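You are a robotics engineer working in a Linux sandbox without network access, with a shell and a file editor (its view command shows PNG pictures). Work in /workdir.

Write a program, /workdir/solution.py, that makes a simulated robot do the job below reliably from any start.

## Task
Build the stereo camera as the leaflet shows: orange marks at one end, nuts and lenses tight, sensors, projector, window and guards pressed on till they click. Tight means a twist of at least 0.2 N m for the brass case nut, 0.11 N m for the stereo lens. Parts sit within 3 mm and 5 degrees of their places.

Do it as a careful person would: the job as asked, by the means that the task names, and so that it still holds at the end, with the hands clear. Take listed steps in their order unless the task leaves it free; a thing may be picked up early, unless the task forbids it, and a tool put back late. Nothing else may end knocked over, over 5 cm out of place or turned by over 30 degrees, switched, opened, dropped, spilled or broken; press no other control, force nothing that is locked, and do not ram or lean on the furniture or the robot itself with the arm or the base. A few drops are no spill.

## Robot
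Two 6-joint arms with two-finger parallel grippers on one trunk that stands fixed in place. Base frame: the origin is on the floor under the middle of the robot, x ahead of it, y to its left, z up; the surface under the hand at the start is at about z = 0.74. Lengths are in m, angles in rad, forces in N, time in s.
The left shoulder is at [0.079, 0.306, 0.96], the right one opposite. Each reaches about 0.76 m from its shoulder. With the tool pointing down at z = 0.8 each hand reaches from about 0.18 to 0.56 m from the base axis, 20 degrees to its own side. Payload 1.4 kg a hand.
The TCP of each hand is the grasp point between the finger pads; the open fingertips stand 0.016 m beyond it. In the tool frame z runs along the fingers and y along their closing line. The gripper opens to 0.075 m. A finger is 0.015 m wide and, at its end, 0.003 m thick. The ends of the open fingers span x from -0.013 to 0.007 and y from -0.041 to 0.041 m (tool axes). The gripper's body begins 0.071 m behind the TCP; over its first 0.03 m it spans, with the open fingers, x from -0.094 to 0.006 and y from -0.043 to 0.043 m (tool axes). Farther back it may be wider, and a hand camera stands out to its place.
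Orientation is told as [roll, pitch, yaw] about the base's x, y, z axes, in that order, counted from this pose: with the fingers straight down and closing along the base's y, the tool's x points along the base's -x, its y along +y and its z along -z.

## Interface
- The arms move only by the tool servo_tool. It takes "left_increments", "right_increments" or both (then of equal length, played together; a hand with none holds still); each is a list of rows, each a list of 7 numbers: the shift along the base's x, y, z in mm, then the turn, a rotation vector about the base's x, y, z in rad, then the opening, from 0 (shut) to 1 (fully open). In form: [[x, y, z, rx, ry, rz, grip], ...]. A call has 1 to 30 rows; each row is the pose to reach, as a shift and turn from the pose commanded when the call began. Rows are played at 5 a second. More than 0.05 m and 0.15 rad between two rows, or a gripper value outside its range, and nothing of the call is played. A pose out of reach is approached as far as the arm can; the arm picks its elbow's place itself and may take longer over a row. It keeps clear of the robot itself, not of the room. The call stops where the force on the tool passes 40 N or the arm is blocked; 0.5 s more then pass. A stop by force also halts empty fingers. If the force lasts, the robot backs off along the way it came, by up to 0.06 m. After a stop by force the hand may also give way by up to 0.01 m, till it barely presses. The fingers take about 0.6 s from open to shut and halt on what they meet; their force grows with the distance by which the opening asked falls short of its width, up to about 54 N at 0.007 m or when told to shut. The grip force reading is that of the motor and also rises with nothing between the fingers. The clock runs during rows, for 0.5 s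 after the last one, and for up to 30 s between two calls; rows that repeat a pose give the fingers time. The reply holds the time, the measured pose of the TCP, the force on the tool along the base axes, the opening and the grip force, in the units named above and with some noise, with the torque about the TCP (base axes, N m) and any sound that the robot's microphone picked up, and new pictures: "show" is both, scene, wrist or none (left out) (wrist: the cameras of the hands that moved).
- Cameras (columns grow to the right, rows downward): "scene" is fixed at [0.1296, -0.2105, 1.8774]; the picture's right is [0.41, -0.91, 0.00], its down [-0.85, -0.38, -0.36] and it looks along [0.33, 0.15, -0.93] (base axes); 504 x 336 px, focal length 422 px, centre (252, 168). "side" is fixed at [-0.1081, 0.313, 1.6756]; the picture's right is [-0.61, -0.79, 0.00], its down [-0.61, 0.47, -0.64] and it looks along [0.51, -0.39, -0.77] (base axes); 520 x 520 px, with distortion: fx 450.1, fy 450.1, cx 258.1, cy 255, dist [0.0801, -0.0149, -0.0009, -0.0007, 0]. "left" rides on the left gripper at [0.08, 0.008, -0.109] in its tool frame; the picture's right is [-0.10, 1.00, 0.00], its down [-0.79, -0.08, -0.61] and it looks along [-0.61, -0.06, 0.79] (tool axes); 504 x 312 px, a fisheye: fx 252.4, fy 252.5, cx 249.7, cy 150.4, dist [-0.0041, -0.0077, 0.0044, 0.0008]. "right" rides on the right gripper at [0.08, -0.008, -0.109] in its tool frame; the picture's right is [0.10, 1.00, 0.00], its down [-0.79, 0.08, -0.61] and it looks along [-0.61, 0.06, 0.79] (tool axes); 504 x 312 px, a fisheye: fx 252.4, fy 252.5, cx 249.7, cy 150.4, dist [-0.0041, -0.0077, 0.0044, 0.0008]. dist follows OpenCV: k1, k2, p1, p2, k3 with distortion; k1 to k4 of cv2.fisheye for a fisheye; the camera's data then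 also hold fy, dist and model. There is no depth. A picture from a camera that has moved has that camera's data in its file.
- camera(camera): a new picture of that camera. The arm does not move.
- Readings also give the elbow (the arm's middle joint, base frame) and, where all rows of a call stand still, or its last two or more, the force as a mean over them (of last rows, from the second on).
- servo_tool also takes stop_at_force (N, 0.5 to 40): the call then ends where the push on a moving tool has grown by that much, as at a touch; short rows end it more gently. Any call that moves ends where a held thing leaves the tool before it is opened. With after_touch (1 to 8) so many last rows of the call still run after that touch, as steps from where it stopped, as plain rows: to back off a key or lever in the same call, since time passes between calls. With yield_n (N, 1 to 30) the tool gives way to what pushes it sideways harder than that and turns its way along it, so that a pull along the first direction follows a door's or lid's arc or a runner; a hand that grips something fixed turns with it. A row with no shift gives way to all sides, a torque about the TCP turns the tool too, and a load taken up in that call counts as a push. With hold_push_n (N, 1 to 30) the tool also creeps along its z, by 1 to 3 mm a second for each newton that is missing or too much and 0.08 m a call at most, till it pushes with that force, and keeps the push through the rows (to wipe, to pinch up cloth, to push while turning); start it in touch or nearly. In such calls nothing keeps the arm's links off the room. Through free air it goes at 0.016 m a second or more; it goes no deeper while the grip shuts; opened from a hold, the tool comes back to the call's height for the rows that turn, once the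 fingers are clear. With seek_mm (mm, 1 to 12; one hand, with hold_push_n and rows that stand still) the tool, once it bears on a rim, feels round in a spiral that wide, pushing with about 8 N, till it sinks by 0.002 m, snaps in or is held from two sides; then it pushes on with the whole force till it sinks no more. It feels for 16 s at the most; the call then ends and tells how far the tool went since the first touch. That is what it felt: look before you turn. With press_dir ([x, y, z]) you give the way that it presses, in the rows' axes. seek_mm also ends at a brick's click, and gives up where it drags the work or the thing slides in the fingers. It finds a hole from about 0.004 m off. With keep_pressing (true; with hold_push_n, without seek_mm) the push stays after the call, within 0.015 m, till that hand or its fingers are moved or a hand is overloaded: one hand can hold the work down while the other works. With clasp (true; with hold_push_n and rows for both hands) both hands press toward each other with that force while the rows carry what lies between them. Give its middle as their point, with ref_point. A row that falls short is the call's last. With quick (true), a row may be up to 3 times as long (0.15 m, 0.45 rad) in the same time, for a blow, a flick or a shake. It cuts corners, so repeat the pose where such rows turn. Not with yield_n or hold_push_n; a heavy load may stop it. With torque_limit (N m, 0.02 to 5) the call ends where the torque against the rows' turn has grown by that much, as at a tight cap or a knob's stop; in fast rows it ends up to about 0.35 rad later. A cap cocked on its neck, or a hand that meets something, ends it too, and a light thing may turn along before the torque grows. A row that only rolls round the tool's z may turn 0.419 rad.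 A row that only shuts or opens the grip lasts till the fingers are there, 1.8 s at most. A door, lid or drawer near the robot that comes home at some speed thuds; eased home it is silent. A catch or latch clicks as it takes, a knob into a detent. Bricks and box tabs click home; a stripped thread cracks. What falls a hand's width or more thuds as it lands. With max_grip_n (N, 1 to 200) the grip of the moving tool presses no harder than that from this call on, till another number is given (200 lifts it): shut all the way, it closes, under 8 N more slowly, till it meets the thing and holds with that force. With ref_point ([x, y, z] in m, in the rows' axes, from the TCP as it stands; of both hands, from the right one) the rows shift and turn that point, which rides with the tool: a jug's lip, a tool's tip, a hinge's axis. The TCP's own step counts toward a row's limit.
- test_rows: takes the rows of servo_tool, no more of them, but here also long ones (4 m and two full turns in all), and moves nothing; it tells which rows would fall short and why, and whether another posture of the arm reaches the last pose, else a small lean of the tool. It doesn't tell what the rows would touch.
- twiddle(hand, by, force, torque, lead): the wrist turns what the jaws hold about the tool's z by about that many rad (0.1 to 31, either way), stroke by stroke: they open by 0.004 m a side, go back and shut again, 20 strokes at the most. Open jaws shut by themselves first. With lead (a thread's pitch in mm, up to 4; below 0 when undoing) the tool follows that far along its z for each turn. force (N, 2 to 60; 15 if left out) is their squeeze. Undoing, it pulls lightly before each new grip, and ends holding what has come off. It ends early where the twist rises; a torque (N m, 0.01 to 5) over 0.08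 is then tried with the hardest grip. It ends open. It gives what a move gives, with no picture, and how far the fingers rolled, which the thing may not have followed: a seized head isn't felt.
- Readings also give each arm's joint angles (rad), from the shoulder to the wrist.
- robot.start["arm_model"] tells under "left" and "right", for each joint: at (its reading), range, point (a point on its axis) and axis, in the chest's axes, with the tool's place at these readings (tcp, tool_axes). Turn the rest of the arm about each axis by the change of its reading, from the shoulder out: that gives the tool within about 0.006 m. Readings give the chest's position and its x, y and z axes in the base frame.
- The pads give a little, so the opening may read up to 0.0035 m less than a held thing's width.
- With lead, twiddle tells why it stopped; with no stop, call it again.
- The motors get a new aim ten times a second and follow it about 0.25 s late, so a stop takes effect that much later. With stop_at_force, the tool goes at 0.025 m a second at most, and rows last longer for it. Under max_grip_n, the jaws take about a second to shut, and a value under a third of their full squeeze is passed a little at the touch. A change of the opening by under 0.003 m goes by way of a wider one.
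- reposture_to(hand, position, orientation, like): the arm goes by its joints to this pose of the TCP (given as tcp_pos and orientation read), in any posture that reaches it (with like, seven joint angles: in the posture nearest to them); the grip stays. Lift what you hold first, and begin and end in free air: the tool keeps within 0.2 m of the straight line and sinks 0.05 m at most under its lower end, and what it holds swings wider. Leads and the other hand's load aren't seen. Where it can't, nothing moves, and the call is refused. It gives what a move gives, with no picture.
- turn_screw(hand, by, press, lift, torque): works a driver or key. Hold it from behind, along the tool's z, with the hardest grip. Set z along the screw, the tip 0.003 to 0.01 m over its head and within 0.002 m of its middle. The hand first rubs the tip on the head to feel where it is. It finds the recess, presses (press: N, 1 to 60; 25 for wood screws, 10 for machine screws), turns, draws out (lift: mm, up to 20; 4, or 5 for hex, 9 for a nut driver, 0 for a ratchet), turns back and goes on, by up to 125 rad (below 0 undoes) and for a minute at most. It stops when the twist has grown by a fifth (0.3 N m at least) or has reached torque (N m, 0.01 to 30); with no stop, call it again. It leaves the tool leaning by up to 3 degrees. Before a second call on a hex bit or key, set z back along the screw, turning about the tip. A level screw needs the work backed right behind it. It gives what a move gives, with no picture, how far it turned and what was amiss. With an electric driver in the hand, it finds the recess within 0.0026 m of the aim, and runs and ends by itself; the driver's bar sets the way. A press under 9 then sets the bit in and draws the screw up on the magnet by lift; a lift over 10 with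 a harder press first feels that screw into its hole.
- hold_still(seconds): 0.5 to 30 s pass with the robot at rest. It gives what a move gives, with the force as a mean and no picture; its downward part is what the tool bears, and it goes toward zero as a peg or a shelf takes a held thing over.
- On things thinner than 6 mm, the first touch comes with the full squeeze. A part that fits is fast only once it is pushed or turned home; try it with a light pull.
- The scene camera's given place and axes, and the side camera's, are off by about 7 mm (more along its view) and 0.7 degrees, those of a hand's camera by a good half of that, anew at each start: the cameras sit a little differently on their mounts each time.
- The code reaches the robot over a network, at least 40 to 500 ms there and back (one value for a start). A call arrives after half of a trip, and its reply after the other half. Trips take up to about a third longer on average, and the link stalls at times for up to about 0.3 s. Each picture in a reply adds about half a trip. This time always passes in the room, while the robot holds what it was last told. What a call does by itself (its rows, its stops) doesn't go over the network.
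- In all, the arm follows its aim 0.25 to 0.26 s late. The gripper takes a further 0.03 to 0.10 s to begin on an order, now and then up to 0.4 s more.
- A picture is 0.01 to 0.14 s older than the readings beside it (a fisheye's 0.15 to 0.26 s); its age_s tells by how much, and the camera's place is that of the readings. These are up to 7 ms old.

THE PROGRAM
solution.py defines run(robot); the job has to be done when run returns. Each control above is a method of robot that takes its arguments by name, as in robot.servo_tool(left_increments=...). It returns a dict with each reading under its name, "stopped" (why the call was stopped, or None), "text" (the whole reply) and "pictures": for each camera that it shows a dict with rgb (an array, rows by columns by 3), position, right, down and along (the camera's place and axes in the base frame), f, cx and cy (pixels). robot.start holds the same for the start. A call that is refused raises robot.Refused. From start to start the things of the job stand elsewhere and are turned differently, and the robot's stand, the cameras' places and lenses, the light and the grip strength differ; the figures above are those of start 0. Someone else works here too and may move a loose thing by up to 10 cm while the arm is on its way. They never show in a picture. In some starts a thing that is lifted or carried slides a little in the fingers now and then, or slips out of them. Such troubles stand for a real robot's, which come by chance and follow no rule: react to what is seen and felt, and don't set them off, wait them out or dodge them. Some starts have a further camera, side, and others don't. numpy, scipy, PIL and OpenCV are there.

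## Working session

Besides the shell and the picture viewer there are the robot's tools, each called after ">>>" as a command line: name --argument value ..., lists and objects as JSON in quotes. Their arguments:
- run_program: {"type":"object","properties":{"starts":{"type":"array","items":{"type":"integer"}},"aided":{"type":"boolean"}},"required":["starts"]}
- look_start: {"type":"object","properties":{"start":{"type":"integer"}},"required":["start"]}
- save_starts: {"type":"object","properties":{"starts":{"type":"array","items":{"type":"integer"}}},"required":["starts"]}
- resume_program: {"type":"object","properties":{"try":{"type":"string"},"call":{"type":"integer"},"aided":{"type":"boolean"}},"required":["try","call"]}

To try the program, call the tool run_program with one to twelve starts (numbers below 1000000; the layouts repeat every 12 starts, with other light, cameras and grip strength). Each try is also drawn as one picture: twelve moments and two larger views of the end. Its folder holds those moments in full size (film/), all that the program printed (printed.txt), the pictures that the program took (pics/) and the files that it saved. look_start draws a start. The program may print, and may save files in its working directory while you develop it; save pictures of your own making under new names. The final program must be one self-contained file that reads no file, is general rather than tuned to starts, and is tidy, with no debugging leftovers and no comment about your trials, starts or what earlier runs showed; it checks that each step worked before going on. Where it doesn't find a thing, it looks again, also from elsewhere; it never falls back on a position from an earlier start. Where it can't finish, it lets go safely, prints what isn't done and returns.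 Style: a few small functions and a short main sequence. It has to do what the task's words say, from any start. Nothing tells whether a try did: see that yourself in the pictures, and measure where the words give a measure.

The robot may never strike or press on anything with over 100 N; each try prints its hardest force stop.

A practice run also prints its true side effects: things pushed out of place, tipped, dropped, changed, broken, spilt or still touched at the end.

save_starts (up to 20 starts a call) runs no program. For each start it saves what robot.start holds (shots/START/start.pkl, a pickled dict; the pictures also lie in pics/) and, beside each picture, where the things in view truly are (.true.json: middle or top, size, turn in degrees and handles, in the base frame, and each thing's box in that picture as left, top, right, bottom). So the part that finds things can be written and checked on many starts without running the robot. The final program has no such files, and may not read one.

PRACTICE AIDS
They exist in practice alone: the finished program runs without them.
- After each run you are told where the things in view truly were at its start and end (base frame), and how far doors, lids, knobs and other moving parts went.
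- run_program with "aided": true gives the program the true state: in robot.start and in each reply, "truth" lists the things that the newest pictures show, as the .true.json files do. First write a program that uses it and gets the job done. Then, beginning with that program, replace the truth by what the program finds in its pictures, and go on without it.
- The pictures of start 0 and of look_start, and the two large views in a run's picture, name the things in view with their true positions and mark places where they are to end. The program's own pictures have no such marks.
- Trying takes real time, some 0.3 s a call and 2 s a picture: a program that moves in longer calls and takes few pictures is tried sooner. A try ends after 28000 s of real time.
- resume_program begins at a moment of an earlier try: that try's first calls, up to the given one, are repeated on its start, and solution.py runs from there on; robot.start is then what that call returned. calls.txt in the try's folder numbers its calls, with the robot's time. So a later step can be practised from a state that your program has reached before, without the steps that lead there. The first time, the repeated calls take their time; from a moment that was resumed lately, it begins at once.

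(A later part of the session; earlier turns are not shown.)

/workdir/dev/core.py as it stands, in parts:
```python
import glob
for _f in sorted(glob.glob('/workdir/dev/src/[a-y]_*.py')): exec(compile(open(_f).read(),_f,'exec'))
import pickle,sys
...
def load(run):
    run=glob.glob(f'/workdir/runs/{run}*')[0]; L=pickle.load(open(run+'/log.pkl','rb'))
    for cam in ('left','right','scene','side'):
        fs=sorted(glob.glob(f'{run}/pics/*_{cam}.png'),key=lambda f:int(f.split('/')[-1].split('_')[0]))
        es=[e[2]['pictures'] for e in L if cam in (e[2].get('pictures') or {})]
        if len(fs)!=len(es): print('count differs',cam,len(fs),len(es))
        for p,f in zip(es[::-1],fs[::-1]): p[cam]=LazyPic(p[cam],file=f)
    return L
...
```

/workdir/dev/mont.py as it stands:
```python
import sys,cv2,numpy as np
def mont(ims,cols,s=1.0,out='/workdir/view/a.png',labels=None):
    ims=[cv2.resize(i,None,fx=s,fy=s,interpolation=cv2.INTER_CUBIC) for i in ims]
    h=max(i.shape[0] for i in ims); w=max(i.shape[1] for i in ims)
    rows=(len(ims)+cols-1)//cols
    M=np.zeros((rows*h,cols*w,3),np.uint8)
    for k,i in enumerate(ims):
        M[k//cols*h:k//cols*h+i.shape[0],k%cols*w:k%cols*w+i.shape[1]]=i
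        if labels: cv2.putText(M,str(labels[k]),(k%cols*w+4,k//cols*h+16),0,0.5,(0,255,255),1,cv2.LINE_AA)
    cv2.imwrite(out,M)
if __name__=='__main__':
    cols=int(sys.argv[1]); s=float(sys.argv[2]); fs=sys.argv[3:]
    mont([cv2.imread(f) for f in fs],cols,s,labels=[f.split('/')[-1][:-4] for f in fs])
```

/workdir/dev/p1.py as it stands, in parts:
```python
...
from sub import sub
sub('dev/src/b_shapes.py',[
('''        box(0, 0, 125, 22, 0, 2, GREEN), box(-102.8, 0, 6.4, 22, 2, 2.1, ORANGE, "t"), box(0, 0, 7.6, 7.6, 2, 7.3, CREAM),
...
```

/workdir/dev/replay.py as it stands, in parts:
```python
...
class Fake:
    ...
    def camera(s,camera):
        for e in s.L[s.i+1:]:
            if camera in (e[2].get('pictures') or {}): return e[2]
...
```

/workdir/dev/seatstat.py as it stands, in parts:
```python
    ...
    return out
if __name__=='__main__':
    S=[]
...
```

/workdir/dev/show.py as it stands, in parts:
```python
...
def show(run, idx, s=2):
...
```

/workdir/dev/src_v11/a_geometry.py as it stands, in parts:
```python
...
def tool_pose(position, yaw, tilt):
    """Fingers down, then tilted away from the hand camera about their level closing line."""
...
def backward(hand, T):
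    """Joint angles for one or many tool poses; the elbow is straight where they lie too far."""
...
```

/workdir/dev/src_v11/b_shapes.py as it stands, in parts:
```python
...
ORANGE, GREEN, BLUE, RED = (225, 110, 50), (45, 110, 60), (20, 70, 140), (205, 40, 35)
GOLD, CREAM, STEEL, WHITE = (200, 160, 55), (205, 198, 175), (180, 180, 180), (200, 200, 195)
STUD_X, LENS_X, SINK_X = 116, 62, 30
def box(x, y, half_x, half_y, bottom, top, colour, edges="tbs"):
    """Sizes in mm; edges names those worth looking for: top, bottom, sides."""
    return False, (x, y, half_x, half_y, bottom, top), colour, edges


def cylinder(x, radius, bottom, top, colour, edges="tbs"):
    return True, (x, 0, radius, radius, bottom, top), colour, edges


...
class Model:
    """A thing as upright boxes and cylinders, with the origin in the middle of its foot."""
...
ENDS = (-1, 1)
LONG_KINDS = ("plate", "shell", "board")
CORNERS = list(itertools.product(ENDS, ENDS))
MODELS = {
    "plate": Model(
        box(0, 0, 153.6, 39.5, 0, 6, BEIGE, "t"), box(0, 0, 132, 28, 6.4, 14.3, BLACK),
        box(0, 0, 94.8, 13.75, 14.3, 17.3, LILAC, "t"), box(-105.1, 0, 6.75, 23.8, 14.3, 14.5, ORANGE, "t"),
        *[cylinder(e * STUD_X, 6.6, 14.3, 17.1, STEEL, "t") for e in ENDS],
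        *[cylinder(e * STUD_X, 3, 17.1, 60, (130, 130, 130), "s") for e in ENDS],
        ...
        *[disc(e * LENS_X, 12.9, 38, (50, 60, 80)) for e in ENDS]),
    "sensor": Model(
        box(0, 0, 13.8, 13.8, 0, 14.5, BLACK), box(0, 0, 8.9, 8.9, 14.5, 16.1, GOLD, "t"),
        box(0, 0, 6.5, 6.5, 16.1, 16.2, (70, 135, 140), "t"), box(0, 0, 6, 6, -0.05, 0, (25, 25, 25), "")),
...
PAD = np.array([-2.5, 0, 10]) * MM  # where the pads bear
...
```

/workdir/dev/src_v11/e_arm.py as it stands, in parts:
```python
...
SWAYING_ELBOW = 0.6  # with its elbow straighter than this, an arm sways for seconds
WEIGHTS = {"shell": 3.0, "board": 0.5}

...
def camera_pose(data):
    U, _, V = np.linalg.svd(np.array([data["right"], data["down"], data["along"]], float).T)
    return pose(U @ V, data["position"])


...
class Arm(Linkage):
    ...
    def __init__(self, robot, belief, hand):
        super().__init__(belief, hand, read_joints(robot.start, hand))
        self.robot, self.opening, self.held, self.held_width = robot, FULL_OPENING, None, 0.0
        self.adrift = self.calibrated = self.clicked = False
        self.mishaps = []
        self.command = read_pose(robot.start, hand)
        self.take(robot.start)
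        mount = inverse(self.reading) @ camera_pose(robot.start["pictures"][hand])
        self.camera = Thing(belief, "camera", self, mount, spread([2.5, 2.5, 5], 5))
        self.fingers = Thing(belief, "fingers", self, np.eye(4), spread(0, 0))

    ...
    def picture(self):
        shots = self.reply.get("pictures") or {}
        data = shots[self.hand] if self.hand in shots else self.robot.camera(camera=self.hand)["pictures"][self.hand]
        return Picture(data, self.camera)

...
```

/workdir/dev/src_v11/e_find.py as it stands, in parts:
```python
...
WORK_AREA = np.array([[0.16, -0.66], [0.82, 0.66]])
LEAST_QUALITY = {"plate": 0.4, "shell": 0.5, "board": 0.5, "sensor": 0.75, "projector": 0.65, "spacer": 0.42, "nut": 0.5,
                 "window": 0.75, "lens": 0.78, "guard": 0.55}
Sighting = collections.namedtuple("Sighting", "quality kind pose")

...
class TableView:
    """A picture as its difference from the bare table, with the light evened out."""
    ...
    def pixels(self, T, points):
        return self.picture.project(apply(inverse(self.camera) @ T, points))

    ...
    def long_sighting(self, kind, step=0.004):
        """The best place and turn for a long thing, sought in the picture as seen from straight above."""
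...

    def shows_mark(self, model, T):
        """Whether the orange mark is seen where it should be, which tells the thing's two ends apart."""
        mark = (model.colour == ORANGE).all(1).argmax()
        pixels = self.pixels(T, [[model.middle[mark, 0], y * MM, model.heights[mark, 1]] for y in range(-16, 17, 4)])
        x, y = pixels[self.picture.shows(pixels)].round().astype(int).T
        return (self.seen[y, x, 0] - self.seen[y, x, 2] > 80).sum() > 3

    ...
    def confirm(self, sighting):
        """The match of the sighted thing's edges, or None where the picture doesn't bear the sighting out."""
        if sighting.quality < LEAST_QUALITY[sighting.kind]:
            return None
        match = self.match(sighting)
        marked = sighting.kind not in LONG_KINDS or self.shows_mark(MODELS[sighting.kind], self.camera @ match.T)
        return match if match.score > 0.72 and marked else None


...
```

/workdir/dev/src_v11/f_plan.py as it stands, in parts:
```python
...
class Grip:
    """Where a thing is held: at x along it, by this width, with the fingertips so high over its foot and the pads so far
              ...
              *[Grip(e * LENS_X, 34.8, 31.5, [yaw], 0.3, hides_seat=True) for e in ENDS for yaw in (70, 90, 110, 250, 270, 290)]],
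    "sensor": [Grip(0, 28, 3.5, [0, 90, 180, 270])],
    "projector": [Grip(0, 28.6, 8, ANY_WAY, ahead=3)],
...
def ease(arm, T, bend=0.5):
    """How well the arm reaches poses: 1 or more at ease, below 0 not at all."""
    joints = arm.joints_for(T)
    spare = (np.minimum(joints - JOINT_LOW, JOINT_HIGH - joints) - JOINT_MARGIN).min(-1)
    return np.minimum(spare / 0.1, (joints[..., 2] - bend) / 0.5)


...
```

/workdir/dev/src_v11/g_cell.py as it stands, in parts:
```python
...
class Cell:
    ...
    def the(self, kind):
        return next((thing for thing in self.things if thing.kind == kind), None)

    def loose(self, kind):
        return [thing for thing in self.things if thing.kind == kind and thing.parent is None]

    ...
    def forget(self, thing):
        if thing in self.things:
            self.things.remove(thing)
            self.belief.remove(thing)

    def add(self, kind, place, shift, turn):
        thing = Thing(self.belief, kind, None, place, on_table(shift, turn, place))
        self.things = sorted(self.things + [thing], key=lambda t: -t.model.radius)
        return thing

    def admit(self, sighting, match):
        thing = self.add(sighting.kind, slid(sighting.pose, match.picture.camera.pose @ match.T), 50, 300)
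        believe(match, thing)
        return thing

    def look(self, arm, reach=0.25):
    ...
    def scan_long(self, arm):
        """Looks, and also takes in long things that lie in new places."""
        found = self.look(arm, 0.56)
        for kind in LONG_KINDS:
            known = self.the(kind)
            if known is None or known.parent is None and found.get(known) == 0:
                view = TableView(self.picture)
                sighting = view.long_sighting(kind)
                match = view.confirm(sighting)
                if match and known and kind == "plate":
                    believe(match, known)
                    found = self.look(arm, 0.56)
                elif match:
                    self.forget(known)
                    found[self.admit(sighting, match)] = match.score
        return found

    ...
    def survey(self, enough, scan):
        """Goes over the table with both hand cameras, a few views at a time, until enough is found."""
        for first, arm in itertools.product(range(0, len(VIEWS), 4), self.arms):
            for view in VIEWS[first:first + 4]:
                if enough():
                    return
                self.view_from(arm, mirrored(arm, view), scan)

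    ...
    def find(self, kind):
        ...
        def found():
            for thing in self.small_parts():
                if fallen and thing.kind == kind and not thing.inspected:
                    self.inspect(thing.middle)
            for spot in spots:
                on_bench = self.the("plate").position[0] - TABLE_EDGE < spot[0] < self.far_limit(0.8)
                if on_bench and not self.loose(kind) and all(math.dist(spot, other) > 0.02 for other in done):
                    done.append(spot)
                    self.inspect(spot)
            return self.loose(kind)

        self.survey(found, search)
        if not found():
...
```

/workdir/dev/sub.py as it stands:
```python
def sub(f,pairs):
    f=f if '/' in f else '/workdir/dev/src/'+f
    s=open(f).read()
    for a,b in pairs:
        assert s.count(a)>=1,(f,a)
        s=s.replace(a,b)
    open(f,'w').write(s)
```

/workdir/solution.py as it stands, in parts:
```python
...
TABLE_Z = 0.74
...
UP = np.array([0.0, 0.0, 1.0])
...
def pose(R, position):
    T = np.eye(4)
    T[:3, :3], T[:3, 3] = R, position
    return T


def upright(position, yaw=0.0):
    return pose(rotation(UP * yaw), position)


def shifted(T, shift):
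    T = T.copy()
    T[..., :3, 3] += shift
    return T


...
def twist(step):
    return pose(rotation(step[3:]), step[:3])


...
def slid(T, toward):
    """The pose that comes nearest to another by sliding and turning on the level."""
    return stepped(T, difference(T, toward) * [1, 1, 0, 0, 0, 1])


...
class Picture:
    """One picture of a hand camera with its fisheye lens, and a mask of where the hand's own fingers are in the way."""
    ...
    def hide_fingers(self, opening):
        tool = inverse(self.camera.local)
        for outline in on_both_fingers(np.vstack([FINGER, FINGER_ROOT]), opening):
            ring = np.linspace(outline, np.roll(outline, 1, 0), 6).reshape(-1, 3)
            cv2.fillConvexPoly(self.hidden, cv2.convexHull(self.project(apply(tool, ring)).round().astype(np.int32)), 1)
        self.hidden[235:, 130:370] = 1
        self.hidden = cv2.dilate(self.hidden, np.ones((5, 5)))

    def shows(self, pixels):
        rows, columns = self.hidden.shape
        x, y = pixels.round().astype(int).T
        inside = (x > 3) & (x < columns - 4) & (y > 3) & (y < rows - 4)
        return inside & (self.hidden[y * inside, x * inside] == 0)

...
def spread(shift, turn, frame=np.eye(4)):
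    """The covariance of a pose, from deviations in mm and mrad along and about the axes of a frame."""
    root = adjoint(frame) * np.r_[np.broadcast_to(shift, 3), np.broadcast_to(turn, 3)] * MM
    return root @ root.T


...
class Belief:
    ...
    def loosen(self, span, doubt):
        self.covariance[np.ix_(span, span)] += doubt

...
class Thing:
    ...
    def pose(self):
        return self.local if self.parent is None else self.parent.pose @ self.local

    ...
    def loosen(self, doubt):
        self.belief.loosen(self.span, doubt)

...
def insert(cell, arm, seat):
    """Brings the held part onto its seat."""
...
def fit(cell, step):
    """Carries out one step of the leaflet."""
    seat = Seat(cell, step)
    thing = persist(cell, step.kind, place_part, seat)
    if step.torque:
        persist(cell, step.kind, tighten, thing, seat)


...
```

>>> run_program --starts '[3610,3607,3601,3602,3603,3600,3604,3608,3609,3611]' --aided true

```text
start 3610: the program ran to its end; ended at 415 s after 166 calls; force stops 0; side effects: none; picture: runs/039_start3610/film.png
truly, at the start (base frame, m): main circuit board middle [0.642, 0.101, 0.749], turned 87.0 degrees; white spacer middle [0.35, -0.154, 0.75], turned -154.0 degrees; white spacer middle [0.365, 0.101, 0.75], turned -142.0 degrees; camera shell middle [0.582, -0.367, 0.759], turned -97.0 degrees; image sensor middle [0.457, 0.141, 0.748], turned 155.0 degrees; image sensor middle [0.415, 0.305, 0.748], turned -74.0 degrees; pattern projector middle [0.551, 0.436, 0.75], turned 101.0 degrees; projector window middle [0.361, -0.354, 0.748], turned -80.0 degrees; brass case nut middle [0.273, 0.159, 0.747], turned -142.0 degrees; stereo lens middle [0.336, -0.28, 0.76], turned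 -7.0 degrees; lens guard middle [0.437, -0.257, 0.764], turned -135.0 degrees; brass case nut middle [0.348, 0.39, 0.747], turned -30.0 degrees; stereo lens middle [0.271, -0.456, 0.76], turned 121.0 degrees; lens guard middle [0.392, -0.44, 0.764], turned 73.0 degrees; camera back plate middle [0.475, -0.07, 0.773], turned -90.0 degrees
truly, at the end (base frame, m): main circuit board middle [0.475, -0.069, 0.766], turned -90.0 degrees; white spacer middle [0.35, -0.154, 0.75], turned -154.0 degrees; white spacer middle [0.365, 0.101, 0.75], turned -142.0 degrees; camera shell middle [0.551, -0.33, 0.759], turned -98.0 degrees; image sensor middle [0.475, -0.007, 0.767], turned -180.0 degrees; image sensor middle [0.475, -0.131, 0.767], turned -179.0 degrees; pattern projector middle [0.475, -0.069, 0.768], turned -2.0 degrees; projector window middle [0.361, -0.354, 0.748], turned -80.0 degrees; brass case nut middle [0.273, 0.159, 0.747], turned -142.0 degrees; stereo lens middle [0.336, -0.28, 0.76], turned -7.0 degrees; lens guard middle [0.437, -0.257, 0.764], turned -135.0 degrees; brass case nut middle [0.348, 0.39, 0.747], turned -30.0 degrees; stereo lens middle [0.271, -0.456, 0.76], turned 121.0 degrees; lens guard middle [0.392, -0.44, 0.764], turned 73.0 degrees; camera back plate middle [0.475, -0.07, 0.773], turned -90.0 degrees
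found@88s all boa:l > boa:l+h sen:l+c [cocked T[0 0 17 y0 t0]] (kd 0 T[-62 0 19 y-90 t0] T[0 0 17 y0 t0]) sen:l+c [cocked T[-1 0 17 y0 t0]] (kd 0 T[61 -1 19 y-89 t0] T[-1 0 17 y0 t0]) pro:l+c [cocked T[-1 0 17 y0 t0]] (kd 0 T[-1 0 19 y88 t0] T[-1 0 17 y0 t0]) she:r > [DROP#146 w34 21/27 [(0, [0.74, 0.778])] ] <#146 test> she:r [DROP#166 w56 6/18 [(180, [0.74, 0.778])] ] | 415s

start 3607: the program ran to its end; ended at 465 s after 158 calls; force stops 0; side effects: none; picture: runs/039_start3607/film.png
truly, at the start (base frame, m): main circuit board middle [0.691, 0.04, 0.749], turned -104.0 degrees; white spacer middle [0.385, 0.367, 0.75], turned -57.0 degrees; white spacer middle [0.425, 0.143, 0.75], turned 144.0 degrees; camera shell middle [0.712, -0.324, 0.759], turned -82.0 degrees; image sensor middle [0.544, 0.205, 0.748], turned -127.0 degrees; image sensor middle [0.554, 0.34, 0.748], turned -131.0 degrees; pattern projector middle [0.504, 0.286, 0.75], turned 74.0 degrees; projector window middle [0.379, -0.06, 0.748], turned -11.0 degrees; brass case nut middle [0.413, 0.308, 0.747], turned -98.0 degrees; stereo lens middle [0.491, -0.204, 0.76], turned -171.0 degrees; lens guard middle [0.593, -0.261, 0.764], turned 129.0 degrees; brass case nut middle [0.535, 0.482, 0.747], turned 10.0 degrees; stereo lens middle [0.418, -0.227, 0.76], turned -24.0 degrees; lens guard middle [0.473, -0.321, 0.764], turned -97.0 degrees; camera back plate middle [0.575, 0.03, 0.773], turned -90.0 degrees
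truly, at the end (base frame, m): main circuit board middle [0.574, 0.031, 0.766], turned -90.0 degrees; white spacer middle [0.385, 0.367, 0.75], turned -57.0 degrees; white spacer middle [0.425, 0.143, 0.75], turned 144.0 degrees; camera shell middle [0.552, -0.183, 0.778], turned -93.0 degrees; image sensor middle [0.574, -0.031, 0.767], turned -89.0 degrees; image sensor middle [0.574, 0.093, 0.767], turned 177.0 degrees; pattern projector middle [0.574, 0.031, 0.768], turned -1.0 degrees; projector window middle [0.379, -0.06, 0.748], turned -11.0 degrees; brass case nut middle [0.413, 0.308, 0.747], turned -98.0 degrees; stereo lens middle [0.49, -0.202, 0.76], turned -156.0 degrees; lens guard middle [0.606, -0.261, 0.764], turned 127.0 degrees; brass case nut middle [0.535, 0.482, 0.747], turned 10.0 degrees; stereo lens middle [0.418, -0.227, 0.76], turned -24.0 degrees; lens guard middle [0.472, -0.321, 0.764], turned -97.0 degrees
found@138s all boa:l+h sen:l+c [cocked T[0 1 17 y0 t0]] (kd 0 T[-62 1 19 y-92 t0] T[0 1 17 y0 t0]) sen:l+c [cocked T[0 0 17 y0 t0]] (kd 0 T[62 -1 19 y1 t0] T[0 0 17 y0 t0]) pro:l+c [cocked T[-1 -1 17 y0 t0]] (kd 0 T[-1 -1 19 y89 t0] T[-1 -1 17 y0 t0]) she:r > [DROP#128 w34 18/48 [(0, [0.74, 0.778])] ] <#128 test> she:r [DROP#158 w56 8/20 [(29, [0.74, 0.816])] ] | 465s

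start 3601: the program ran to its end; ended at 4076 s after 741 calls; force stops 0; side effects: none; picture: runs/039_start3601/film.png
truly, at the start (base frame, m): main circuit board middle [0.639, 0.336, 0.749], turned -90.0 degrees; white spacer middle [0.412, 0.359, 0.75], turned -33.0 degrees; white spacer middle [0.566, 0.374, 0.75], turned 35.0 degrees; camera shell middle [0.665, -0.266, 0.759], turned 174.0 degrees; image sensor middle [0.403, 0.229, 0.748], turned -143.0 degrees; image sensor middle [0.409, 0.42, 0.748], turned -122.0 degrees; pattern projector middle [0.515, 0.467, 0.75], turned -67.0 degrees; projector window middle [0.377, -0.128, 0.748], turned -16.0 degrees; brass case nut middle [0.458, 0.337, 0.747], turned -83.0 degrees; stereo lens middle [0.389, -0.204, 0.76], turned 120.0 degrees; lens guard middle [0.513, -0.18, 0.764], turned 81.0 degrees; brass case nut middle [0.342, 0.459, 0.747], turned -96.0 degrees; stereo lens middle [0.352, -0.378, 0.76], turned 114.0 degrees; lens guard middle [0.465, -0.35, 0.764], turned -87.0 degrees
truly, at the end (base frame, m): main circuit board middle [0.527, 0.333, 0.764], turned -90.0 degrees; white spacer middle [0.412, 0.359, 0.75], turned -33.0 degrees; white spacer middle [0.566, 0.374, 0.75], turned 35.0 degrees; camera shell middle [0.665, -0.266, 0.759], turned 174.0 degrees; image sensor middle [0.403, 0.229, 0.748], turned -143.0 degrees; image sensor middle [0.409, 0.42, 0.748], turned -122.0 degrees; pattern projector middle [0.515, 0.468, 0.75], turned -67.0 degrees; projector window middle [0.377, -0.128, 0.748], turned -16.0 degrees; brass case nut middle [0.458, 0.337, 0.747], turned -83.0 degrees; stereo lens middle [0.389, -0.204, 0.76], turned 120.0 degrees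; lens guard middle [0.513, -0.18, 0.764], turned 81.0 degrees; brass case nut middle [0.342, 0.459, 0.747], turned -96.0 degrees; stereo lens middle [0.352, -0.378, 0.76], turned 114.0 degrees; lens guard middle [0.465, -0.35, 0.764], turned -87.0 degrees; camera back plate middle [0.525, 0.08, 0.773], turned -90.0 degrees; leaflet middle [0.822, 0.116, 0.873], turned -98.0 degrees
found@97s all boa:l [DROP#33 w15 13/25 [(0, [0.754, 0.774])] ] <#33 test> <#47 the board is no longer where it lay> <#61 the board is no longer where it lay> <#75 the board is no longer where it lay> <#89 the board is no longer where it lay> <#103 the board is no longer where it lay> <#117 the board is no longer where it lay> <#131 the board is no longer where it lay> <#145 the board is no longer where it lay> <#159 the board is no longer where it lay> <#173 the board is no longer where it lay> <#173 the board can't be picked up> <#195 the board is no longer where it lay> <#209 the board is no longer where it lay> <#223 the board is no longer where it lay> <#237 the board is no longer where it lay> <#251 the board is no longer where it lay> <#265 the board is no longer where it lay> <#279 the board is no longer where it lay> <#293 the board is no longer where it lay> <#307 the board is no longer where it lay> <#321 the board is no longer where it lay> <#321 the board can't be picked up> <#335 the board is no longer where it lay> <#349 the board is no longer where it lay> <#363 the board is no longer where it lay> <#377 the board is no longer where it lay> <#391 the board is no long | 4076s

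start 3602: the program ran to its end; ended at 308 s after 78 calls; force stops 0; side effects: none; picture: runs/039_start3602/film.png
truly, at the start (base frame, m): main circuit board middle [0.53, 0.014, 0.749], turned -88.0 degrees; white spacer middle [0.492, -0.148, 0.75], turned 49.0 degrees; white spacer middle [0.323, -0.032, 0.75], turned 9.0 degrees; camera shell middle [0.515, -0.408, 0.759], turned 63.0 degrees; image sensor middle [0.299, 0.037, 0.748], turned -78.0 degrees; image sensor middle [0.366, 0.13, 0.748], turned -13.0 degrees; pattern projector middle [0.37, 0.278, 0.75], turned 86.0 degrees; projector window middle [0.356, -0.359, 0.748], turned -89.0 degrees; brass case nut middle [0.217, 0.027, 0.747], turned 3.0 degrees; stereo lens middle [0.264, -0.452, 0.76], turned 134.0 degrees; lens guard middle [0.369, -0.433, 0.764], turned -58.0 degrees; brass case nut middle [0.219, 0.089, 0.747], turned 2.0 degrees; stereo lens middle [0.292, -0.548, 0.76], turned 68.0 degrees; lens guard middle [0.359, -0.539, 0.764], turned 82.0 degrees; camera back plate middle [0.425, -0.12, 0.773], turned -90.0 degrees
truly, at the end (base frame, m): main circuit board middle [0.486, 0.01, 0.752], turned -86.0 degrees; white spacer middle [0.492, -0.148, 0.75], turned 49.0 degrees; white spacer middle [0.323, -0.032, 0.75], turned 9.0 degrees; camera shell middle [0.515, -0.408, 0.759], turned 63.0 degrees; image sensor middle [0.299, 0.037, 0.748], turned -78.0 degrees; image sensor middle [0.366, 0.13, 0.748], turned -13.0 degrees; pattern projector middle [0.37, 0.278, 0.75], turned 86.0 degrees; projector window middle [0.356, -0.359, 0.748], turned -89.0 degrees; brass case nut middle [0.217, 0.027, 0.747], turned 3.0 degrees; stereo lens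 middle [0.264, -0.452, 0.76], turned 134.0 degrees; lens guard middle [0.369, -0.433, 0.764], turned -58.0 degrees; brass case nut middle [0.219, 0.089, 0.747], turned 2.0 degrees; stereo lens middle [0.292, -0.548, 0.76], turned 68.0 degrees; lens guard middle [0.359, -0.539, 0.764], turned 82.0 degrees; camera back plate middle [0.425, -0.12, 0.773], turned -90.0 degrees
found@242s {'nut': 1} boa:r [DROP#64 w15 5/18 [(0, [0.74, 0.758])] ] <#64 test> boa:r [DROP#78 w15 7/17 [(9, [0.74, 0.764])] ] | 308s

start 3603: the program ran to its end; ended at 140 s after 32 calls; force stops 0; side effects: none; picture: runs/039_start3603/film.png
truly, at the start (base frame, m): main circuit board middle [0.574, 0.387, 0.749], turned 156.0 degrees; white spacer middle [0.532, 0.075, 0.75], turned 84.0 degrees; white spacer middle [0.416, -0.107, 0.75], turned 35.0 degrees; camera shell middle [0.647, -0.18, 0.759], turned 92.0 degrees; image sensor middle [0.393, 0.136, 0.748], turned 74.0 degrees; image sensor middle [0.306, 0.177, 0.748], turned 127.0 degrees; pattern projector middle [0.358, 0.288, 0.75], turned 127.0 degrees; projector window middle [0.29, -0.189, 0.748], turned -59.0 degrees; brass case nut middle [0.265, 0.233, 0.747], turned 116.0 degrees; stereo lens middle [0.413, -0.208, 0.76], turned -176.0 degrees; lens guard middle [0.473, -0.314, 0.764], turned -140.0 degrees; brass case nut middle [0.407, 0.343, 0.747], turned -173.0 degrees; stereo lens middle [0.401, -0.509, 0.76], turned -95.0 degrees; lens guard middle [0.31, -0.409, 0.764], turned 45.0 degrees; camera back plate middle [0.475, -0.02, 0.773], turned -90.0 degrees
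truly, at the end (base frame, m): main circuit board middle [0.574, 0.387, 0.749], turned 156.0 degrees; white spacer middle [0.532, 0.075, 0.75], turned 84.0 degrees; white spacer middle [0.416, -0.107, 0.75], turned 35.0 degrees; camera shell middle [0.559, -0.373, 0.759], turned 91.0 degrees; image sensor middle [0.393, 0.136, 0.748], turned 74.0 degrees; image sensor middle [0.306, 0.177, 0.748], turned 127.0 degrees; pattern projector middle [0.358, 0.288, 0.75], turned 127.0 degrees; projector window middle [0.29, -0.189, 0.748], turned -59.0 degrees; brass case nut middle [0.265, 0.233, 0.747], turned 116.0 degrees; stereo lens middle [0.413, -0.208, 0.76], turned -176.0 degrees; lens guard middle [0.47, -0.316, 0.764], turned -139.0 degrees; brass case nut middle [0.407, 0.343, 0.747], turned -173.0 degrees; stereo lens middle [0.401, -0.509, 0.76], turned -95.0 degrees; lens guard middle [0.31, -0.409, 0.764], turned 45.0 degrees
found@104s all she:r > [DROP#32 w34 30/36 [(180, [0.74, 0.778])] ] | 140s

start 3600: the program ran to its end; ended at 162 s after 37 calls; force stops 0; side effects: none; picture: runs/039_start3600/film.png
truly, at the start (base frame, m): main circuit board middle [0.634, 0.242, 0.749], turned -1.0 degrees; white spacer middle [0.34, -0.154, 0.75], turned 134.0 degrees; white spacer middle [0.417, 0.153, 0.75], turned -113.0 degrees; camera shell middle [0.618, -0.437, 0.759], turned 75.0 degrees; image sensor middle [0.411, 0.037, 0.748], turned 41.0 degrees; image sensor middle [0.554, 0.083, 0.748], turned -38.0 degrees; pattern projector middle [0.341, 0.195, 0.75], turned 105.0 degrees; projector window middle [0.402, -0.128, 0.748], turned 25.0 degrees; brass case nut middle [0.341, 0.033, 0.747], turned 69.0 degrees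; stereo lens middle [0.367, -0.316, 0.76], turned -112.0 degrees; lens guard middle [0.475, -0.303, 0.764], turned 128.0 degrees; brass case nut middle [0.463, 0.311, 0.747], turned -45.0 degrees; stereo lens middle [0.341, -0.409, 0.76], turned -41.0 degrees; lens guard middle [0.461, -0.445, 0.764], turned 92.0 degrees; camera back plate middle [0.475, -0.12, 0.773], turned -90.0 degrees
truly, at the end (base frame, m): main circuit board middle [0.634, 0.242, 0.749], turned -1.0 degrees; white spacer middle [0.34, -0.154, 0.75], turned 134.0 degrees; white spacer middle [0.417, 0.153, 0.75], turned -113.0 degrees; camera shell middle [0.554, -0.445, 0.759], turned 80.0 degrees; image sensor middle [0.411, 0.037, 0.748], turned 41.0 degrees; image sensor middle [0.554, 0.083, 0.748], turned -38.0 degrees; pattern projector middle [0.341, 0.195, 0.75], turned 105.0 degrees; projector window middle [0.402, -0.128, 0.748], turned 25.0 degrees; brass case nut middle [0.341, 0.033, 0.747], turned 69.0 degrees; stereo lens middle [0.367, -0.316, 0.76], turned -112.0 degrees; lens guard middle [0.475, -0.303, 0.764], turned 128.0 degrees; brass case nut middle [0.463, 0.311, 0.747], turned -45.0 degrees; stereo lens middle [0.341, -0.409, 0.76], turned -41.0 degrees; lens guard middle [0.412, -0.423, 0.764], turned 142.0 degrees; camera back plate middle [0.475, -0.12, 0.773], turned -90.0 degrees
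found@131s all she:r > [DROP#37 w34 15/32 [(180, [0.74, 0.778])] ] | 161s

start 3604: the program ran to its end; ended at 372 s after 83 calls; force stops 0; side effects: none; picture: runs/039_start3604/film.png
truly, at the start (base frame, m): main circuit board middle [0.695, 0.331, 0.749], turned 85.0 degrees; white spacer middle [0.368, 0.073, 0.75], turned -157.0 degrees; white spacer middle [0.536, 0.309, 0.75], turned 9.0 degrees; camera shell middle [0.462, -0.411, 0.759], turned -7.0 degrees; image sensor middle [0.447, 0.316, 0.748], turned 16.0 degrees; image sensor middle [0.485, 0.369, 0.748], turned -175.0 degrees; pattern projector middle [0.416, 0.45, 0.75], turned 175.0 degrees; projector window middle [0.379, -0.065, 0.748], turned 27.0 degrees; brass case nut middle [0.384, 0.279, 0.747], turned -17.0 degrees; stereo lens middle [0.351, -0.184, 0.76], turned 136.0 degrees; lens guard middle [0.547, -0.16, 0.764], turned -29.0 degrees; brass case nut middle [0.333, 0.297, 0.747], turned -94.0 degrees; stereo lens middle [0.328, -0.249, 0.76], turned -134.0 degrees; lens guard middle [0.454, -0.161, 0.764], turned 148.0 degrees; camera back plate middle [0.525, 0.03, 0.773], turned -90.0 degrees
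truly, at the end (base frame, m): main circuit board middle [0.695, 0.331, 0.749], turned 85.0 degrees; white spacer middle [0.368, 0.073, 0.75], turned -157.0 degrees; white spacer middle [0.536, 0.309, 0.75], turned 9.0 degrees; camera shell middle [0.472, -0.013, 0.773], turned -163.0 degrees; image sensor middle [0.447, 0.316, 0.748], turned 16.0 degrees; image sensor middle [0.485, 0.369, 0.748], turned -175.0 degrees; pattern projector middle [0.416, 0.45, 0.75], turned 175.0 degrees; projector window middle [0.376, -0.052, 0.748], turned 21.0 degrees; brass case nut middle [0.384, 0.279, 0.747], turned -17.0 degrees; stereo lens middle [0.351, -0.184, 0.76], turned 136.0 degrees; lens guard middle [0.547, -0.16, 0.764], turned -29.0 degrees; brass case nut middle [0.333, 0.297, 0.747], turned -94.0 degrees; stereo lens middle [0.328, -0.249, 0.76], turned -134.0 degrees; lens guard middle [0.454, -0.161, 0.764], turned 148.0 degrees
found@121s all she:r > [DROP#35 w34 12/39 [(0, [0.74, 0.778])] ] <#35 test> she:r > [DROP#55 w35 24/32 [(0, [0.74, 0.778])] ] <#55 test> she:r [DROP#83 w56 30/48 [(177, [0.746, 0.8])] ] | 371s

start 3608: the program ran to its end; ended at 153 s after 39 calls; force stops 0; side effects: none; picture: runs/039_start3608/film.png
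truly, at the start (base frame, m): main circuit board middle [0.575, 0.051, 0.749], turned 83.0 degrees; white spacer middle [0.638, -0.064, 0.75], turned 101.0 degrees; white spacer middle [0.356, -0.027, 0.75], turned 99.0 degrees; camera shell middle [0.53, -0.454, 0.759], turned 180.0 degrees; image sensor middle [0.466, 0.099, 0.748], turned 138.0 degrees; image sensor middle [0.353, 0.122, 0.748], turned 55.0 degrees; pattern projector middle [0.554, 0.348, 0.75], turned -131.0 degrees; projector window middle [0.382, -0.194, 0.748], turned -17.0 degrees; brass case nut middle [0.413, 0.093, 0.747], turned 78.0 degrees; stereo lens middle [0.357, -0.372, 0.76], turned -158.0 degrees; lens guard middle [0.618, -0.382, 0.764], turned 6.0 degrees; brass case nut middle [0.376, 0.306, 0.747], turned -87.0 degrees; stereo lens middle [0.327, -0.498, 0.76], turned 43.0 degrees; lens guard middle [0.48, -0.529, 0.764], turned -124.0 degrees; camera back plate middle [0.475, -0.12, 0.773], turned -90.0 degrees
truly, at the end (base frame, m): main circuit board middle [0.575, 0.051, 0.749], turned 83.0 degrees; white spacer middle [0.638, -0.064, 0.75], turned 101.0 degrees; white spacer middle [0.356, -0.027, 0.75], turned 99.0 degrees; camera shell middle [0.491, -0.511, 0.759], turned -179.0 degrees; image sensor middle [0.466, 0.099, 0.748], turned 138.0 degrees; image sensor middle [0.353, 0.122, 0.748], turned 55.0 degrees; pattern projector middle [0.554, 0.348, 0.75], turned -131.0 degrees; projector window middle [0.382, -0.194, 0.748], turned -17.0 degrees; brass case nut middle [0.413, 0.093, 0.747], turned 78.0 degrees; stereo lens middle [0.357, -0.372, 0.76], turned -158.0 degrees; lens guard middle [0.618, -0.382, 0.764], turned 6.0 degrees; brass case nut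 middle [0.376, 0.306, 0.747], turned -87.0 degrees; stereo lens middle [0.327, -0.498, 0.76], turned 43.0 degrees; lens guard middle [0.481, -0.563, 0.764], turned -125.0 degrees; camera back plate middle [0.475, -0.12, 0.773], turned -90.0 degrees
found@125s all she:r [DROP#39 w56 9/32 [(180, [0.74, 0.778])] ] | 152s

start 3609: the program ran to its end; ended at 266 s after 64 calls; force stops 0; side effects: none; picture: runs/039_start3609/film.png
truly, at the start (base frame, m): main circuit board middle [0.529, 0.176, 0.749], turned -92.0 degrees; white spacer middle [0.551, -0.16, 0.75], turned 139.0 degrees; white spacer middle [0.718, 0.231, 0.75], turned 1.0 degrees; camera shell middle [0.596, -0.375, 0.759], turned -104.0 degrees; image sensor middle [0.32, -0.021, 0.748], turned -87.0 degrees; image sensor middle [0.389, 0.2, 0.748], turned 63.0 degrees; pattern projector middle [0.35, 0.296, 0.75], turned 40.0 degrees; projector window middle [0.364, -0.283, 0.748], turned -118.0 degrees; brass case nut middle [0.301, 0.223, 0.747], turned 110.0 degrees; stereo lens middle [0.409, -0.335, 0.76], turned -11.0 degrees; lens guard middle [0.472, -0.297, 0.764], turned 127.0 degrees; brass case nut middle [0.34, 0.138, 0.747], turned -137.0 degrees; stereo lens middle [0.288, -0.543, 0.76], turned 29.0 degrees; lens guard middle [0.358, -0.472, 0.764], turned -84.0 degrees; camera back plate middle [0.475, -0.12, 0.773], turned -90.0 degrees
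truly, at the end (base frame, m): main circuit board middle [0.529, 0.176, 0.749], turned -92.0 degrees; white spacer middle [0.551, -0.16, 0.75], turned 139.0 degrees; white spacer middle [0.718, 0.231, 0.75], turned 1.0 degrees; camera shell middle [0.464, -0.139, 0.785], turned -93.0 degrees; image sensor middle [0.32, -0.021, 0.748], turned -87.0 degrees; image sensor middle [0.389, 0.2, 0.748], turned 63.0 degrees; pattern projector middle [0.35, 0.296, 0.75], turned 40.0 degrees; projector window middle [0.364, -0.283, 0.748], turned -118.0 degrees; brass case nut middle [0.301, 0.223, 0.747], turned 110.0 degrees; stereo lens middle [0.409, -0.335, 0.76], turned -11.0 degrees; lens guard middle [0.467, -0.295, 0.764], turned 127.0 degrees; brass case nut middle [0.34, 0.138, 0.747], turned -137.0 degrees; stereo lens middle [0.288, -0.543, 0.76], turned 29.0 degrees; lens guard middle [0.358, -0.472, 0.764], turned -84.0 degrees; camera back plate middle [0.475, -0.12, 0.773], turned -90.0 degrees
found@157s all she:r > #42!None/thud [DROP#44 w34 19/23 [(0, [0.74, 0.778])] ] <#44 test> she:r [DROP#64 w56 14/16 [(8, [0.754, 0.816])] ] | 266s

start 3611: the program ran to its end; ended at 214 s after 57 calls; force stops 0; side effects: none; picture: runs/039_start3611/film.png
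truly, at the start (base frame, m): main circuit board middle [0.702, 0.372, 0.749], turned -148.0 degrees; white spacer middle [0.595, 0.042, 0.75], turned -149.0 degrees; white spacer middle [0.47, 0.086, 0.75], turned 19.0 degrees; camera shell middle [0.696, -0.298, 0.759], turned 93.0 degrees; image sensor middle [0.43, 0.114, 0.748], turned -83.0 degrees; image sensor middle [0.538, 0.28, 0.748], turned 52.0 degrees; pattern projector middle [0.466, 0.363, 0.75], turned 19.0 degrees; projector window middle [0.452, -0.225, 0.748], turned -65.0 degrees; brass case nut middle [0.364, 0.195, 0.747], turned 55.0 degrees; stereo lens middle [0.384, -0.288, 0.76], turned -70.0 degrees; lens guard middle [0.59, -0.144, 0.764], turned 7.0 degrees; brass case nut middle [0.357, 0.398, 0.747], turned 44.0 degrees; stereo lens middle [0.452, -0.284, 0.76], turned 30.0 degrees; lens guard middle [0.535, -0.35, 0.764], turned 41.0 degrees; camera back plate middle [0.525, 0.03, 0.773], turned -90.0 degrees
truly, at the end (base frame, m): main circuit board middle [0.702, 0.372, 0.749], turned -148.0 degrees; white spacer middle [0.595, 0.042, 0.75], turned -149.0 degrees; white spacer middle [0.47, 0.086, 0.75], turned 19.0 degrees; camera shell middle [0.418, -0.124, 0.777], turned -150.0 degrees; image sensor middle [0.43, 0.114, 0.748], turned -83.0 degrees; image sensor middle [0.538, 0.28, 0.748], turned 52.0 degrees; pattern projector middle [0.466, 0.363, 0.75], turned 19.0 degrees; projector window middle [0.443, -0.227, 0.748], turned -69.0 degrees; brass case nut middle [0.364, 0.195, 0.747], turned 55.0 degrees; stereo lens middle [0.384, -0.288, 0.76], turned -70.0 degrees; lens guard middle [0.59, -0.144, 0.764], turned 7.0 degrees; brass case nut middle [0.357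, 0.398, 0.747], turned 44.0 degrees; stereo lens middle [0.452, -0.284, 0.76], turned 30.0 degrees; lens guard middle [0.535, -0.35, 0.764], turned 41.0 degrees
found@136s all she:r > [DROP#43 w34 27/31 [(0, [0.74, 0.778])] ] <#43 test> she:r > [DROP#57 w56 30/45 [(8, [0.74, 0.815])] ] | 214s
```

```bash
cd /workdir && cp dev/solution_v11.py solution.py && python - <<'E'
import sys; sys.path.insert(0,'dev')
from sub import sub
sub('b_shapes.py',[
('LONG_KINDS = ("plate", "shell", "board")','LONG_KINDS = ("plate", "shell", "board", "upturned shell")'),
('''    "sensor": Model(
''','''    "upturned shell": Model(box(0, 0, 132, 28, 7.5, 37, BLUE), *[cylinder(e * LENS_X, 17.4, 0, 7.5, STEEL, "") for e in ENDS]),
    "sensor": Model(
'''),
])
sub('e_find.py',[
('''LEAST_QUALITY = {"plate": 0.4, "shell": 0.5, "board": 0.5, "sensor": 0.75, "projector": 0.65, "spacer": 0.42, "nut": 0.5,
                 "window": 0.75, "lens": 0.78, "guard": 0.55}
''','''LEAST_QUALITY = {"plate": 0.4, "shell": 0.5, "upturned shell": 0.5, "board": 0.5, "sensor": 0.75, "projector": 0.65,
                 "spacer": 0.42, "nut": 0.5, "window": 0.75, "lens": 0.78, "guard": 0.55}
'''),
('''    def shows_mark(self, model, T):
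        """Whether the orange mark is seen where it should be, which tells the thing's two ends apart."""
        mark =''','''    def propped(self, sighting):
        """The sighting of a long thing as it would be with one end or both lying on something."""
        ray = sighting.pose[:3, 3] - self.camera[:3, 3]
        for one, other in itertools.product((0, 0.02, 0.04), repeat=2):
            T = shifted(sighting.pose, ray * (one + other) / 2 / ray[2])
            yield sighting._replace(pose=T @ twist([0, 0, 0, 0, (one - other) / 0.25, 0]))

    def shows_mark(self, kind, T):
        """Whether the orange mark is seen where it should be, which tells the thing's ends apart; underneath, it mustn't show."""
        model = MODELS[kind]
        if kind == "upturned shell":
            ends = [T @ upright(UP * 0.006, yaw) for yaw in (0, math.pi)]
            return self.picture.shows(self.pixels(T, model.outline)).all() and not any(self.shows_mark("shell", end) for end in ends)
        mark ='''),
('self.shows_mark(MODELS[sighting.kind], self.camera @ match.T)','self.shows_mark(sighting.kind, self.camera @ match.T)'),
])
sub('g_cell.py',[
('''        thing = self.add(sighting.kind, slid(sighting.pose, match.picture.camera.pose @ match.T), 50, 300)
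        believe''','''        thing = self.add(sighting.kind, slid(sighting.pose, match.picture.camera.pose @ match.T), 50, 300)
        if self.may_lean(thing.kind):
            thing.loosen(spread([0, 0, 15], [200, 100, 0]))
        believe'''),
('''    def admit(self''','''    def may_lean(self, kind):
        return kind == "upturned shell" or kind in ("shell", "board") and kind in self.fallen

    def admit(self'''),
('''            known = self.the(kind)
            if known is None or known.parent is None and found.get(known) == 0:
                view = TableView(self.picture)
                sighting = view.long_sighting(kind)
                match = view.confirm(sighting)
''','''            known = self.the(kind)
            if kind == "upturned shell" and (self.the("shell") or "shell" not in self.fallen):
                self.forget(known)
            elif known is None or known.parent is None and found.get(known) == 0:
                view = TableView(self.picture)
                flat = view.long_sighting(kind)
                fits = [(sighting, view.confirm(sighting)) for sighting in (view.propped(flat) if self.may_lean(kind) else [flat])]
                sighting, match = max(fits, key=lambda fit: fit[1].score * fit[1].count if fit[1] else 0)
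'''),
('''            return self.loose(kind)

        self.survey(found''','''            return self.loose(kind) or self.loose("upturned " + kind)

        self.survey(found'''),
])
sub('e_arm.py',[('WEIGHTS = {"shell": 3.0, "board": 0.5}','WEIGHTS = {"shell": 3.0, "upturned shell": 3.0, "board": 0.5}')])
sub('f_plan.py',[('''    "sensor": [Grip(0, 28''','''    "upturned shell": [Grip(x, 56, 14, [yaw], 0.12 * bool(x)) for x in (-30, 0, 30) for yaw in (0, 180)],
    "sensor": [Grip(0, 28''')])
E
cat > dev/t70.py <<'E'
import sys; sys.path.insert(0,'/workdir/dev')
from core import *
import json,time
class Cam: pass
def view_of(f,campose=None):
    d=json.load(open(f[:-3]+'json')); d['rgb']=cv2.imread(f)[...,::-1].copy()
    cam=Cam(); cam.pose=camera_pose(d) if campose is None else campose
    s=1 if 'left' in f else -1
    r=np.array([-0.1*s,1,0]);dn=np.array([-.79,-.08*s,-.61]);al=np.array([-.61,-.06*s,.79])
    cam.local=camera_pose(dict(right=r,down=dn,along=al,position=[.08,.008*s,-.109]))
    p=Picture(d,cam); p.hide_fingers(.075); return TableView(p)
def report(v,kind,tag):
    t0=time.time(); flat=v.long_sighting(kind); out=[]
    for s in v.propped(flat):
        if flat.quality<0.3: break
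        m=v.match(s); T=v.camera@m.T
        out.append((m.score*m.count,f'{m.score:.2f}/{m.count} z{(T[2,3]-TABLE_Z)*1000:.0f} p{math.degrees(math.asin(T[2,0])):.0f} r{math.degrees(math.asin(T[2,1])):.0f} mark{int(v.shows_mark(kind,T))}'))
    print(tag,kind[:5],f'q{flat.quality:.2f}',out and out[0][1],'| best',out and max(out)[1],f'{time.time()-t0:.1f}s',flush=True)
if __name__=='__main__':
    for n in (260,261,262,263,271,272,273,275):
        v=view_of(f'/workdir/runs/038_start3603/pics/{n}_right.png')
        for k in ('shell','upturned shell'): report(v,k,n)
    L=load('039_start3601')
    for i in range(34,62):
        e=L[i]
        if 'camera' in e[3]:
            h=e[3]['hand']; f=e[2]['pictures'][h]['file']; report(view_of(f,e[3]['camera']),'board',i)
E
OMP_NUM_THREADS=1 timeout 200 python dev/t70.py
```

```text
260 shell q0.51 0.38/183 z19 p1 r3 mark0 | best 0.42/190 z38 p-4 r-0 mark0 2.2s
260 uptur q0.52 0.27/42 z-17 p2 r1 mark0 | best 0.55/69 z44 p0 r2 mark0 0.8s
261 shell q0.66 0.42/135 z5 p3 r2 mark0 | best 0.52/159 z10 p-1 r2 mark0 1.4s
261 uptur q0.66 0.73/127 z10 p3 r8 mark0 | best 0.73/127 z10 p3 r8 mark0 1.5s
262 shell q0.72 0.46/267 z5 p-1 r1 mark0 | best 0.47/269 z5 p-1 r1 mark0 2.3s
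262 uptur q0.74 0.92/239 z-1 p1 r-1 mark0 | best 0.93/242 z-1 p2 r-1 mark0 1.9s
263 shell q0.73 0.48/272 z4 p2 r0 mark0 | best 0.49/278 z5 p2 r1 mark0 2.2s
263 uptur q0.76 0.92/231 z-2 p-2 r-1 mark1 | best 0.93/233 z-2 p-2 r-0 mark1 1.5s
271 shell q0.70 0.23/101 z6 p-1 r-0 mark0 | best 0.25/105 z18 p-6 r-0 mark0 2.2s
271 uptur q0.72 0.75/104 z18 p2 r1 mark0 | best 0.75/104 z18 p2 r1 mark0 1.0s
272 shell q0.72 0.46/262 z5 p-1 r1 mark0 | best 0.47/266 z5 p-1 r1 mark0 2.3s
272 uptur q0.75 0.96/244 z-2 p-1 r1 mark0 | best 0.96/245 z-2 p-1 r2 mark0 1.7s
273 shell q0.69 0.37/219 z-5 p-3 r-18 mark0 | best 0.37/219 z-5 p-3 r-18 mark0 1.8s
273 uptur q0.67 0.67/151 z-5 p1 r4 mark0 | best 0.68/156 z-4 p0 r4 mark0 1.7s
275 shell q0.60 0.50/226 z-9 p1 r3 mark0 | best 0.58/259 z-1 p1 r1 mark0 1.3s
275 uptur q0.57 0.65/122 z-2 p1 r-0 mark0 | best 0.86/139 z35 p-2 r7 mark0 0.9s
34 board q0.53 0.33/72 z4 p-5 r-1 mark0 | best 0.44/81 z68 p-3 r15 mark0 0.9s
35 board q0.64 0.25/52 z-1 p0 r0 mark0 | best 0.25/52 z-1 p0 r0 mark0 1.1s
36 board q0.60 0.64/161 z15 p-0 r-1 mark1 | best 0.64/161 z15 p-0 r-1 mark1 1.6s
37 board q0.62 0.34/62 z-1 p-1 r-0 mark0 | best 0.35/64 z14 p4 r-0 mark0 1.0s
39 board q0.54 0.42/162 z-12 p1 r0 mark0 | best 0.43/169 z8 p2 r-1 mark1 1.5s
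40 board q0.60 0.63/115 z9 p-8 r1 mark0 | best 0.63/115 z9 p-8 r1 mark0 1.1s
41 board q0.51 0.51/98 z13 p2 r-0 mark0 | best 0.57/110 z29 p1 r1 mark0 1.2s
42 board q0.64 0.39/70 z-5 p-0 r-0 mark0 | best 0.39/70 z-5 p-0 r-0 mark0 1.0s
44 board q0.73 0.36/79 z6 p-1 r2 mark1 | best 0.36/79 z6 p-1 r2 mark1 0.9s
45 board q0.62 0.30/62 z-1 p0 r0 mark0 | best 0.30/62 z-1 p0 r0 mark0 1.0s
46 board q0.61 0.79/187 z15 p-0 r1 mark1 | best 0.81/192 z16 p0 r1 mark1 1.7s
47 board q0.60 0.36/110 z11 p-0 r-5 mark0 | best 0.40/121 z39 p5 r-2 mark1 2.8s
48 board q0.54 0.29/65 z3 p-4 r-1 mark0 | best 0.47/81 z59 p1 r16 mark0 0.9s
49 board q0.64 0.25/52 z-1 p0 r0 mark0 | best 0.25/52 z-1 p0 r0 mark0 1.1s
50 board q0.60 0.66/167 z14 p-0 r-1 mark1 | best 0.66/167 z14 p-0 r-1 mark1 1.6s
51 board q0.62 0.24/59 z17 p-0 r-0 mark0 | best 0.36/67 z10 p4 r-0 mark0 1.0s
53 board q0.53 0.41/162 z-25 p4 r0 mark1 | best 0.43/169 z6 p2 r-1 mark1 1.5s
54 board q0.58 0.59/105 z4 p-6 r1 mark0 | best 0.64/110 z11 p-6 r0 mark0 1.0s
55 board q0.51 0.47/112 z-1 p1 r-0 mark0 | best 0.53/126 z9 p-10 r-1 mark0 1.3s
56 board q0.64 0.38/67 z-2 p-1 r0 mark0 | best 0.38/72 z3 p-6 r1 mark0 1.0s
58 board q0.75 0.33/67 z6 p-0 r1 mark1 | best 0.34/70 z14 p3 r2 mark1 0.9s
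59 board q0.62 0.30/62 z-1 p0 r0 mark0 | best 0.30/62 z-1 p0 r0 mark0 1.0s
60 board q0.61 0.81/192 z16 p0 r0 mark1 | best 0.82/193 z17 p1 r-0 mark1 1.7s
61 board q0.60 0.33/108 z10 p4 r-3 mark1 | best 0.43/132 z25 p3 r-3 mark1 2.9s
```

```bash
cd /workdir && cat > dev/t71.py <<'E'
import sys; sys.path.insert(0,'/workdir/dev')
from core import *
class A:
    hand='right'
    def joints_for(s,T): return backward('right',T)
arm=A()
L=0.244
def path(yaw,t0,t1):
    lean=np.array([0.5,0.8,1.1,1.35,math.pi/2])
    x=np.r_[0.112,0.112,0.112,0.112-L*math.sin(.5),0.125-L*np.sin(lean)]; z=np.r_[0.022,0.15,L+0.03,L+0.03,0.019+L*np.cos(lean)]
    t=np.r_[0.35,(0.35+t0)/2,t0,t1,np.linspace(t1,0.35,5)]
    T=tool_pose(np.c_[x,0*x,z],yaw,t); return shifted(T,-T[:,:3,:3]@PAD)
places=np.array([upright([x,y,TABLE_Z],w) for x in np.arange(0.3,0.62,0.04) for y in np.arange(-0.5,-0.1,0.04) for w in np.radians(range(0,360,15))])
for yaw,t0,t1 in [(0,.15,.65),(0,.3,.8),(0,0,.5),(math.pi,.65,.15),(math.pi,.8,.3),(math.pi,.5,0)]:
    e=ease(arm,places[:,None]@path(yaw,t0,t1),0.6).min(1)
    ok=e>0.3; yw=np.degrees(np.arctan2(places[ok,1,0],places[ok,0,0])).round()
    print(yaw,t0,t1,ok.sum(),len(ok),sorted(collections.Counter(yw.astype(int).tolist()).items()))
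E
python dev/t71.py
```

```text
0 0.15 0.65 0 1920 []
0 0.3 0.8 103 1920 [(-90, 1), (-75, 3), (-60, 7), (-45, 11), (-30, 11), (-15, 12), (0, 13), (15, 12), (30, 11), (45, 11), (60, 7), (75, 3), (90, 1)]
0 0 0.5 0 1920 []
3.141592653589793 0.65 0.15 0 1920 []
3.141592653589793 0.8 0.3 190 1920 [(-165, 31), (-150, 20), (-135, 13), (-120, 5), (105, 2), (120, 8), (135, 16), (150, 24), (165, 34), (180, 37)]
3.141592653589793 0.5 0 0 1920 []
```

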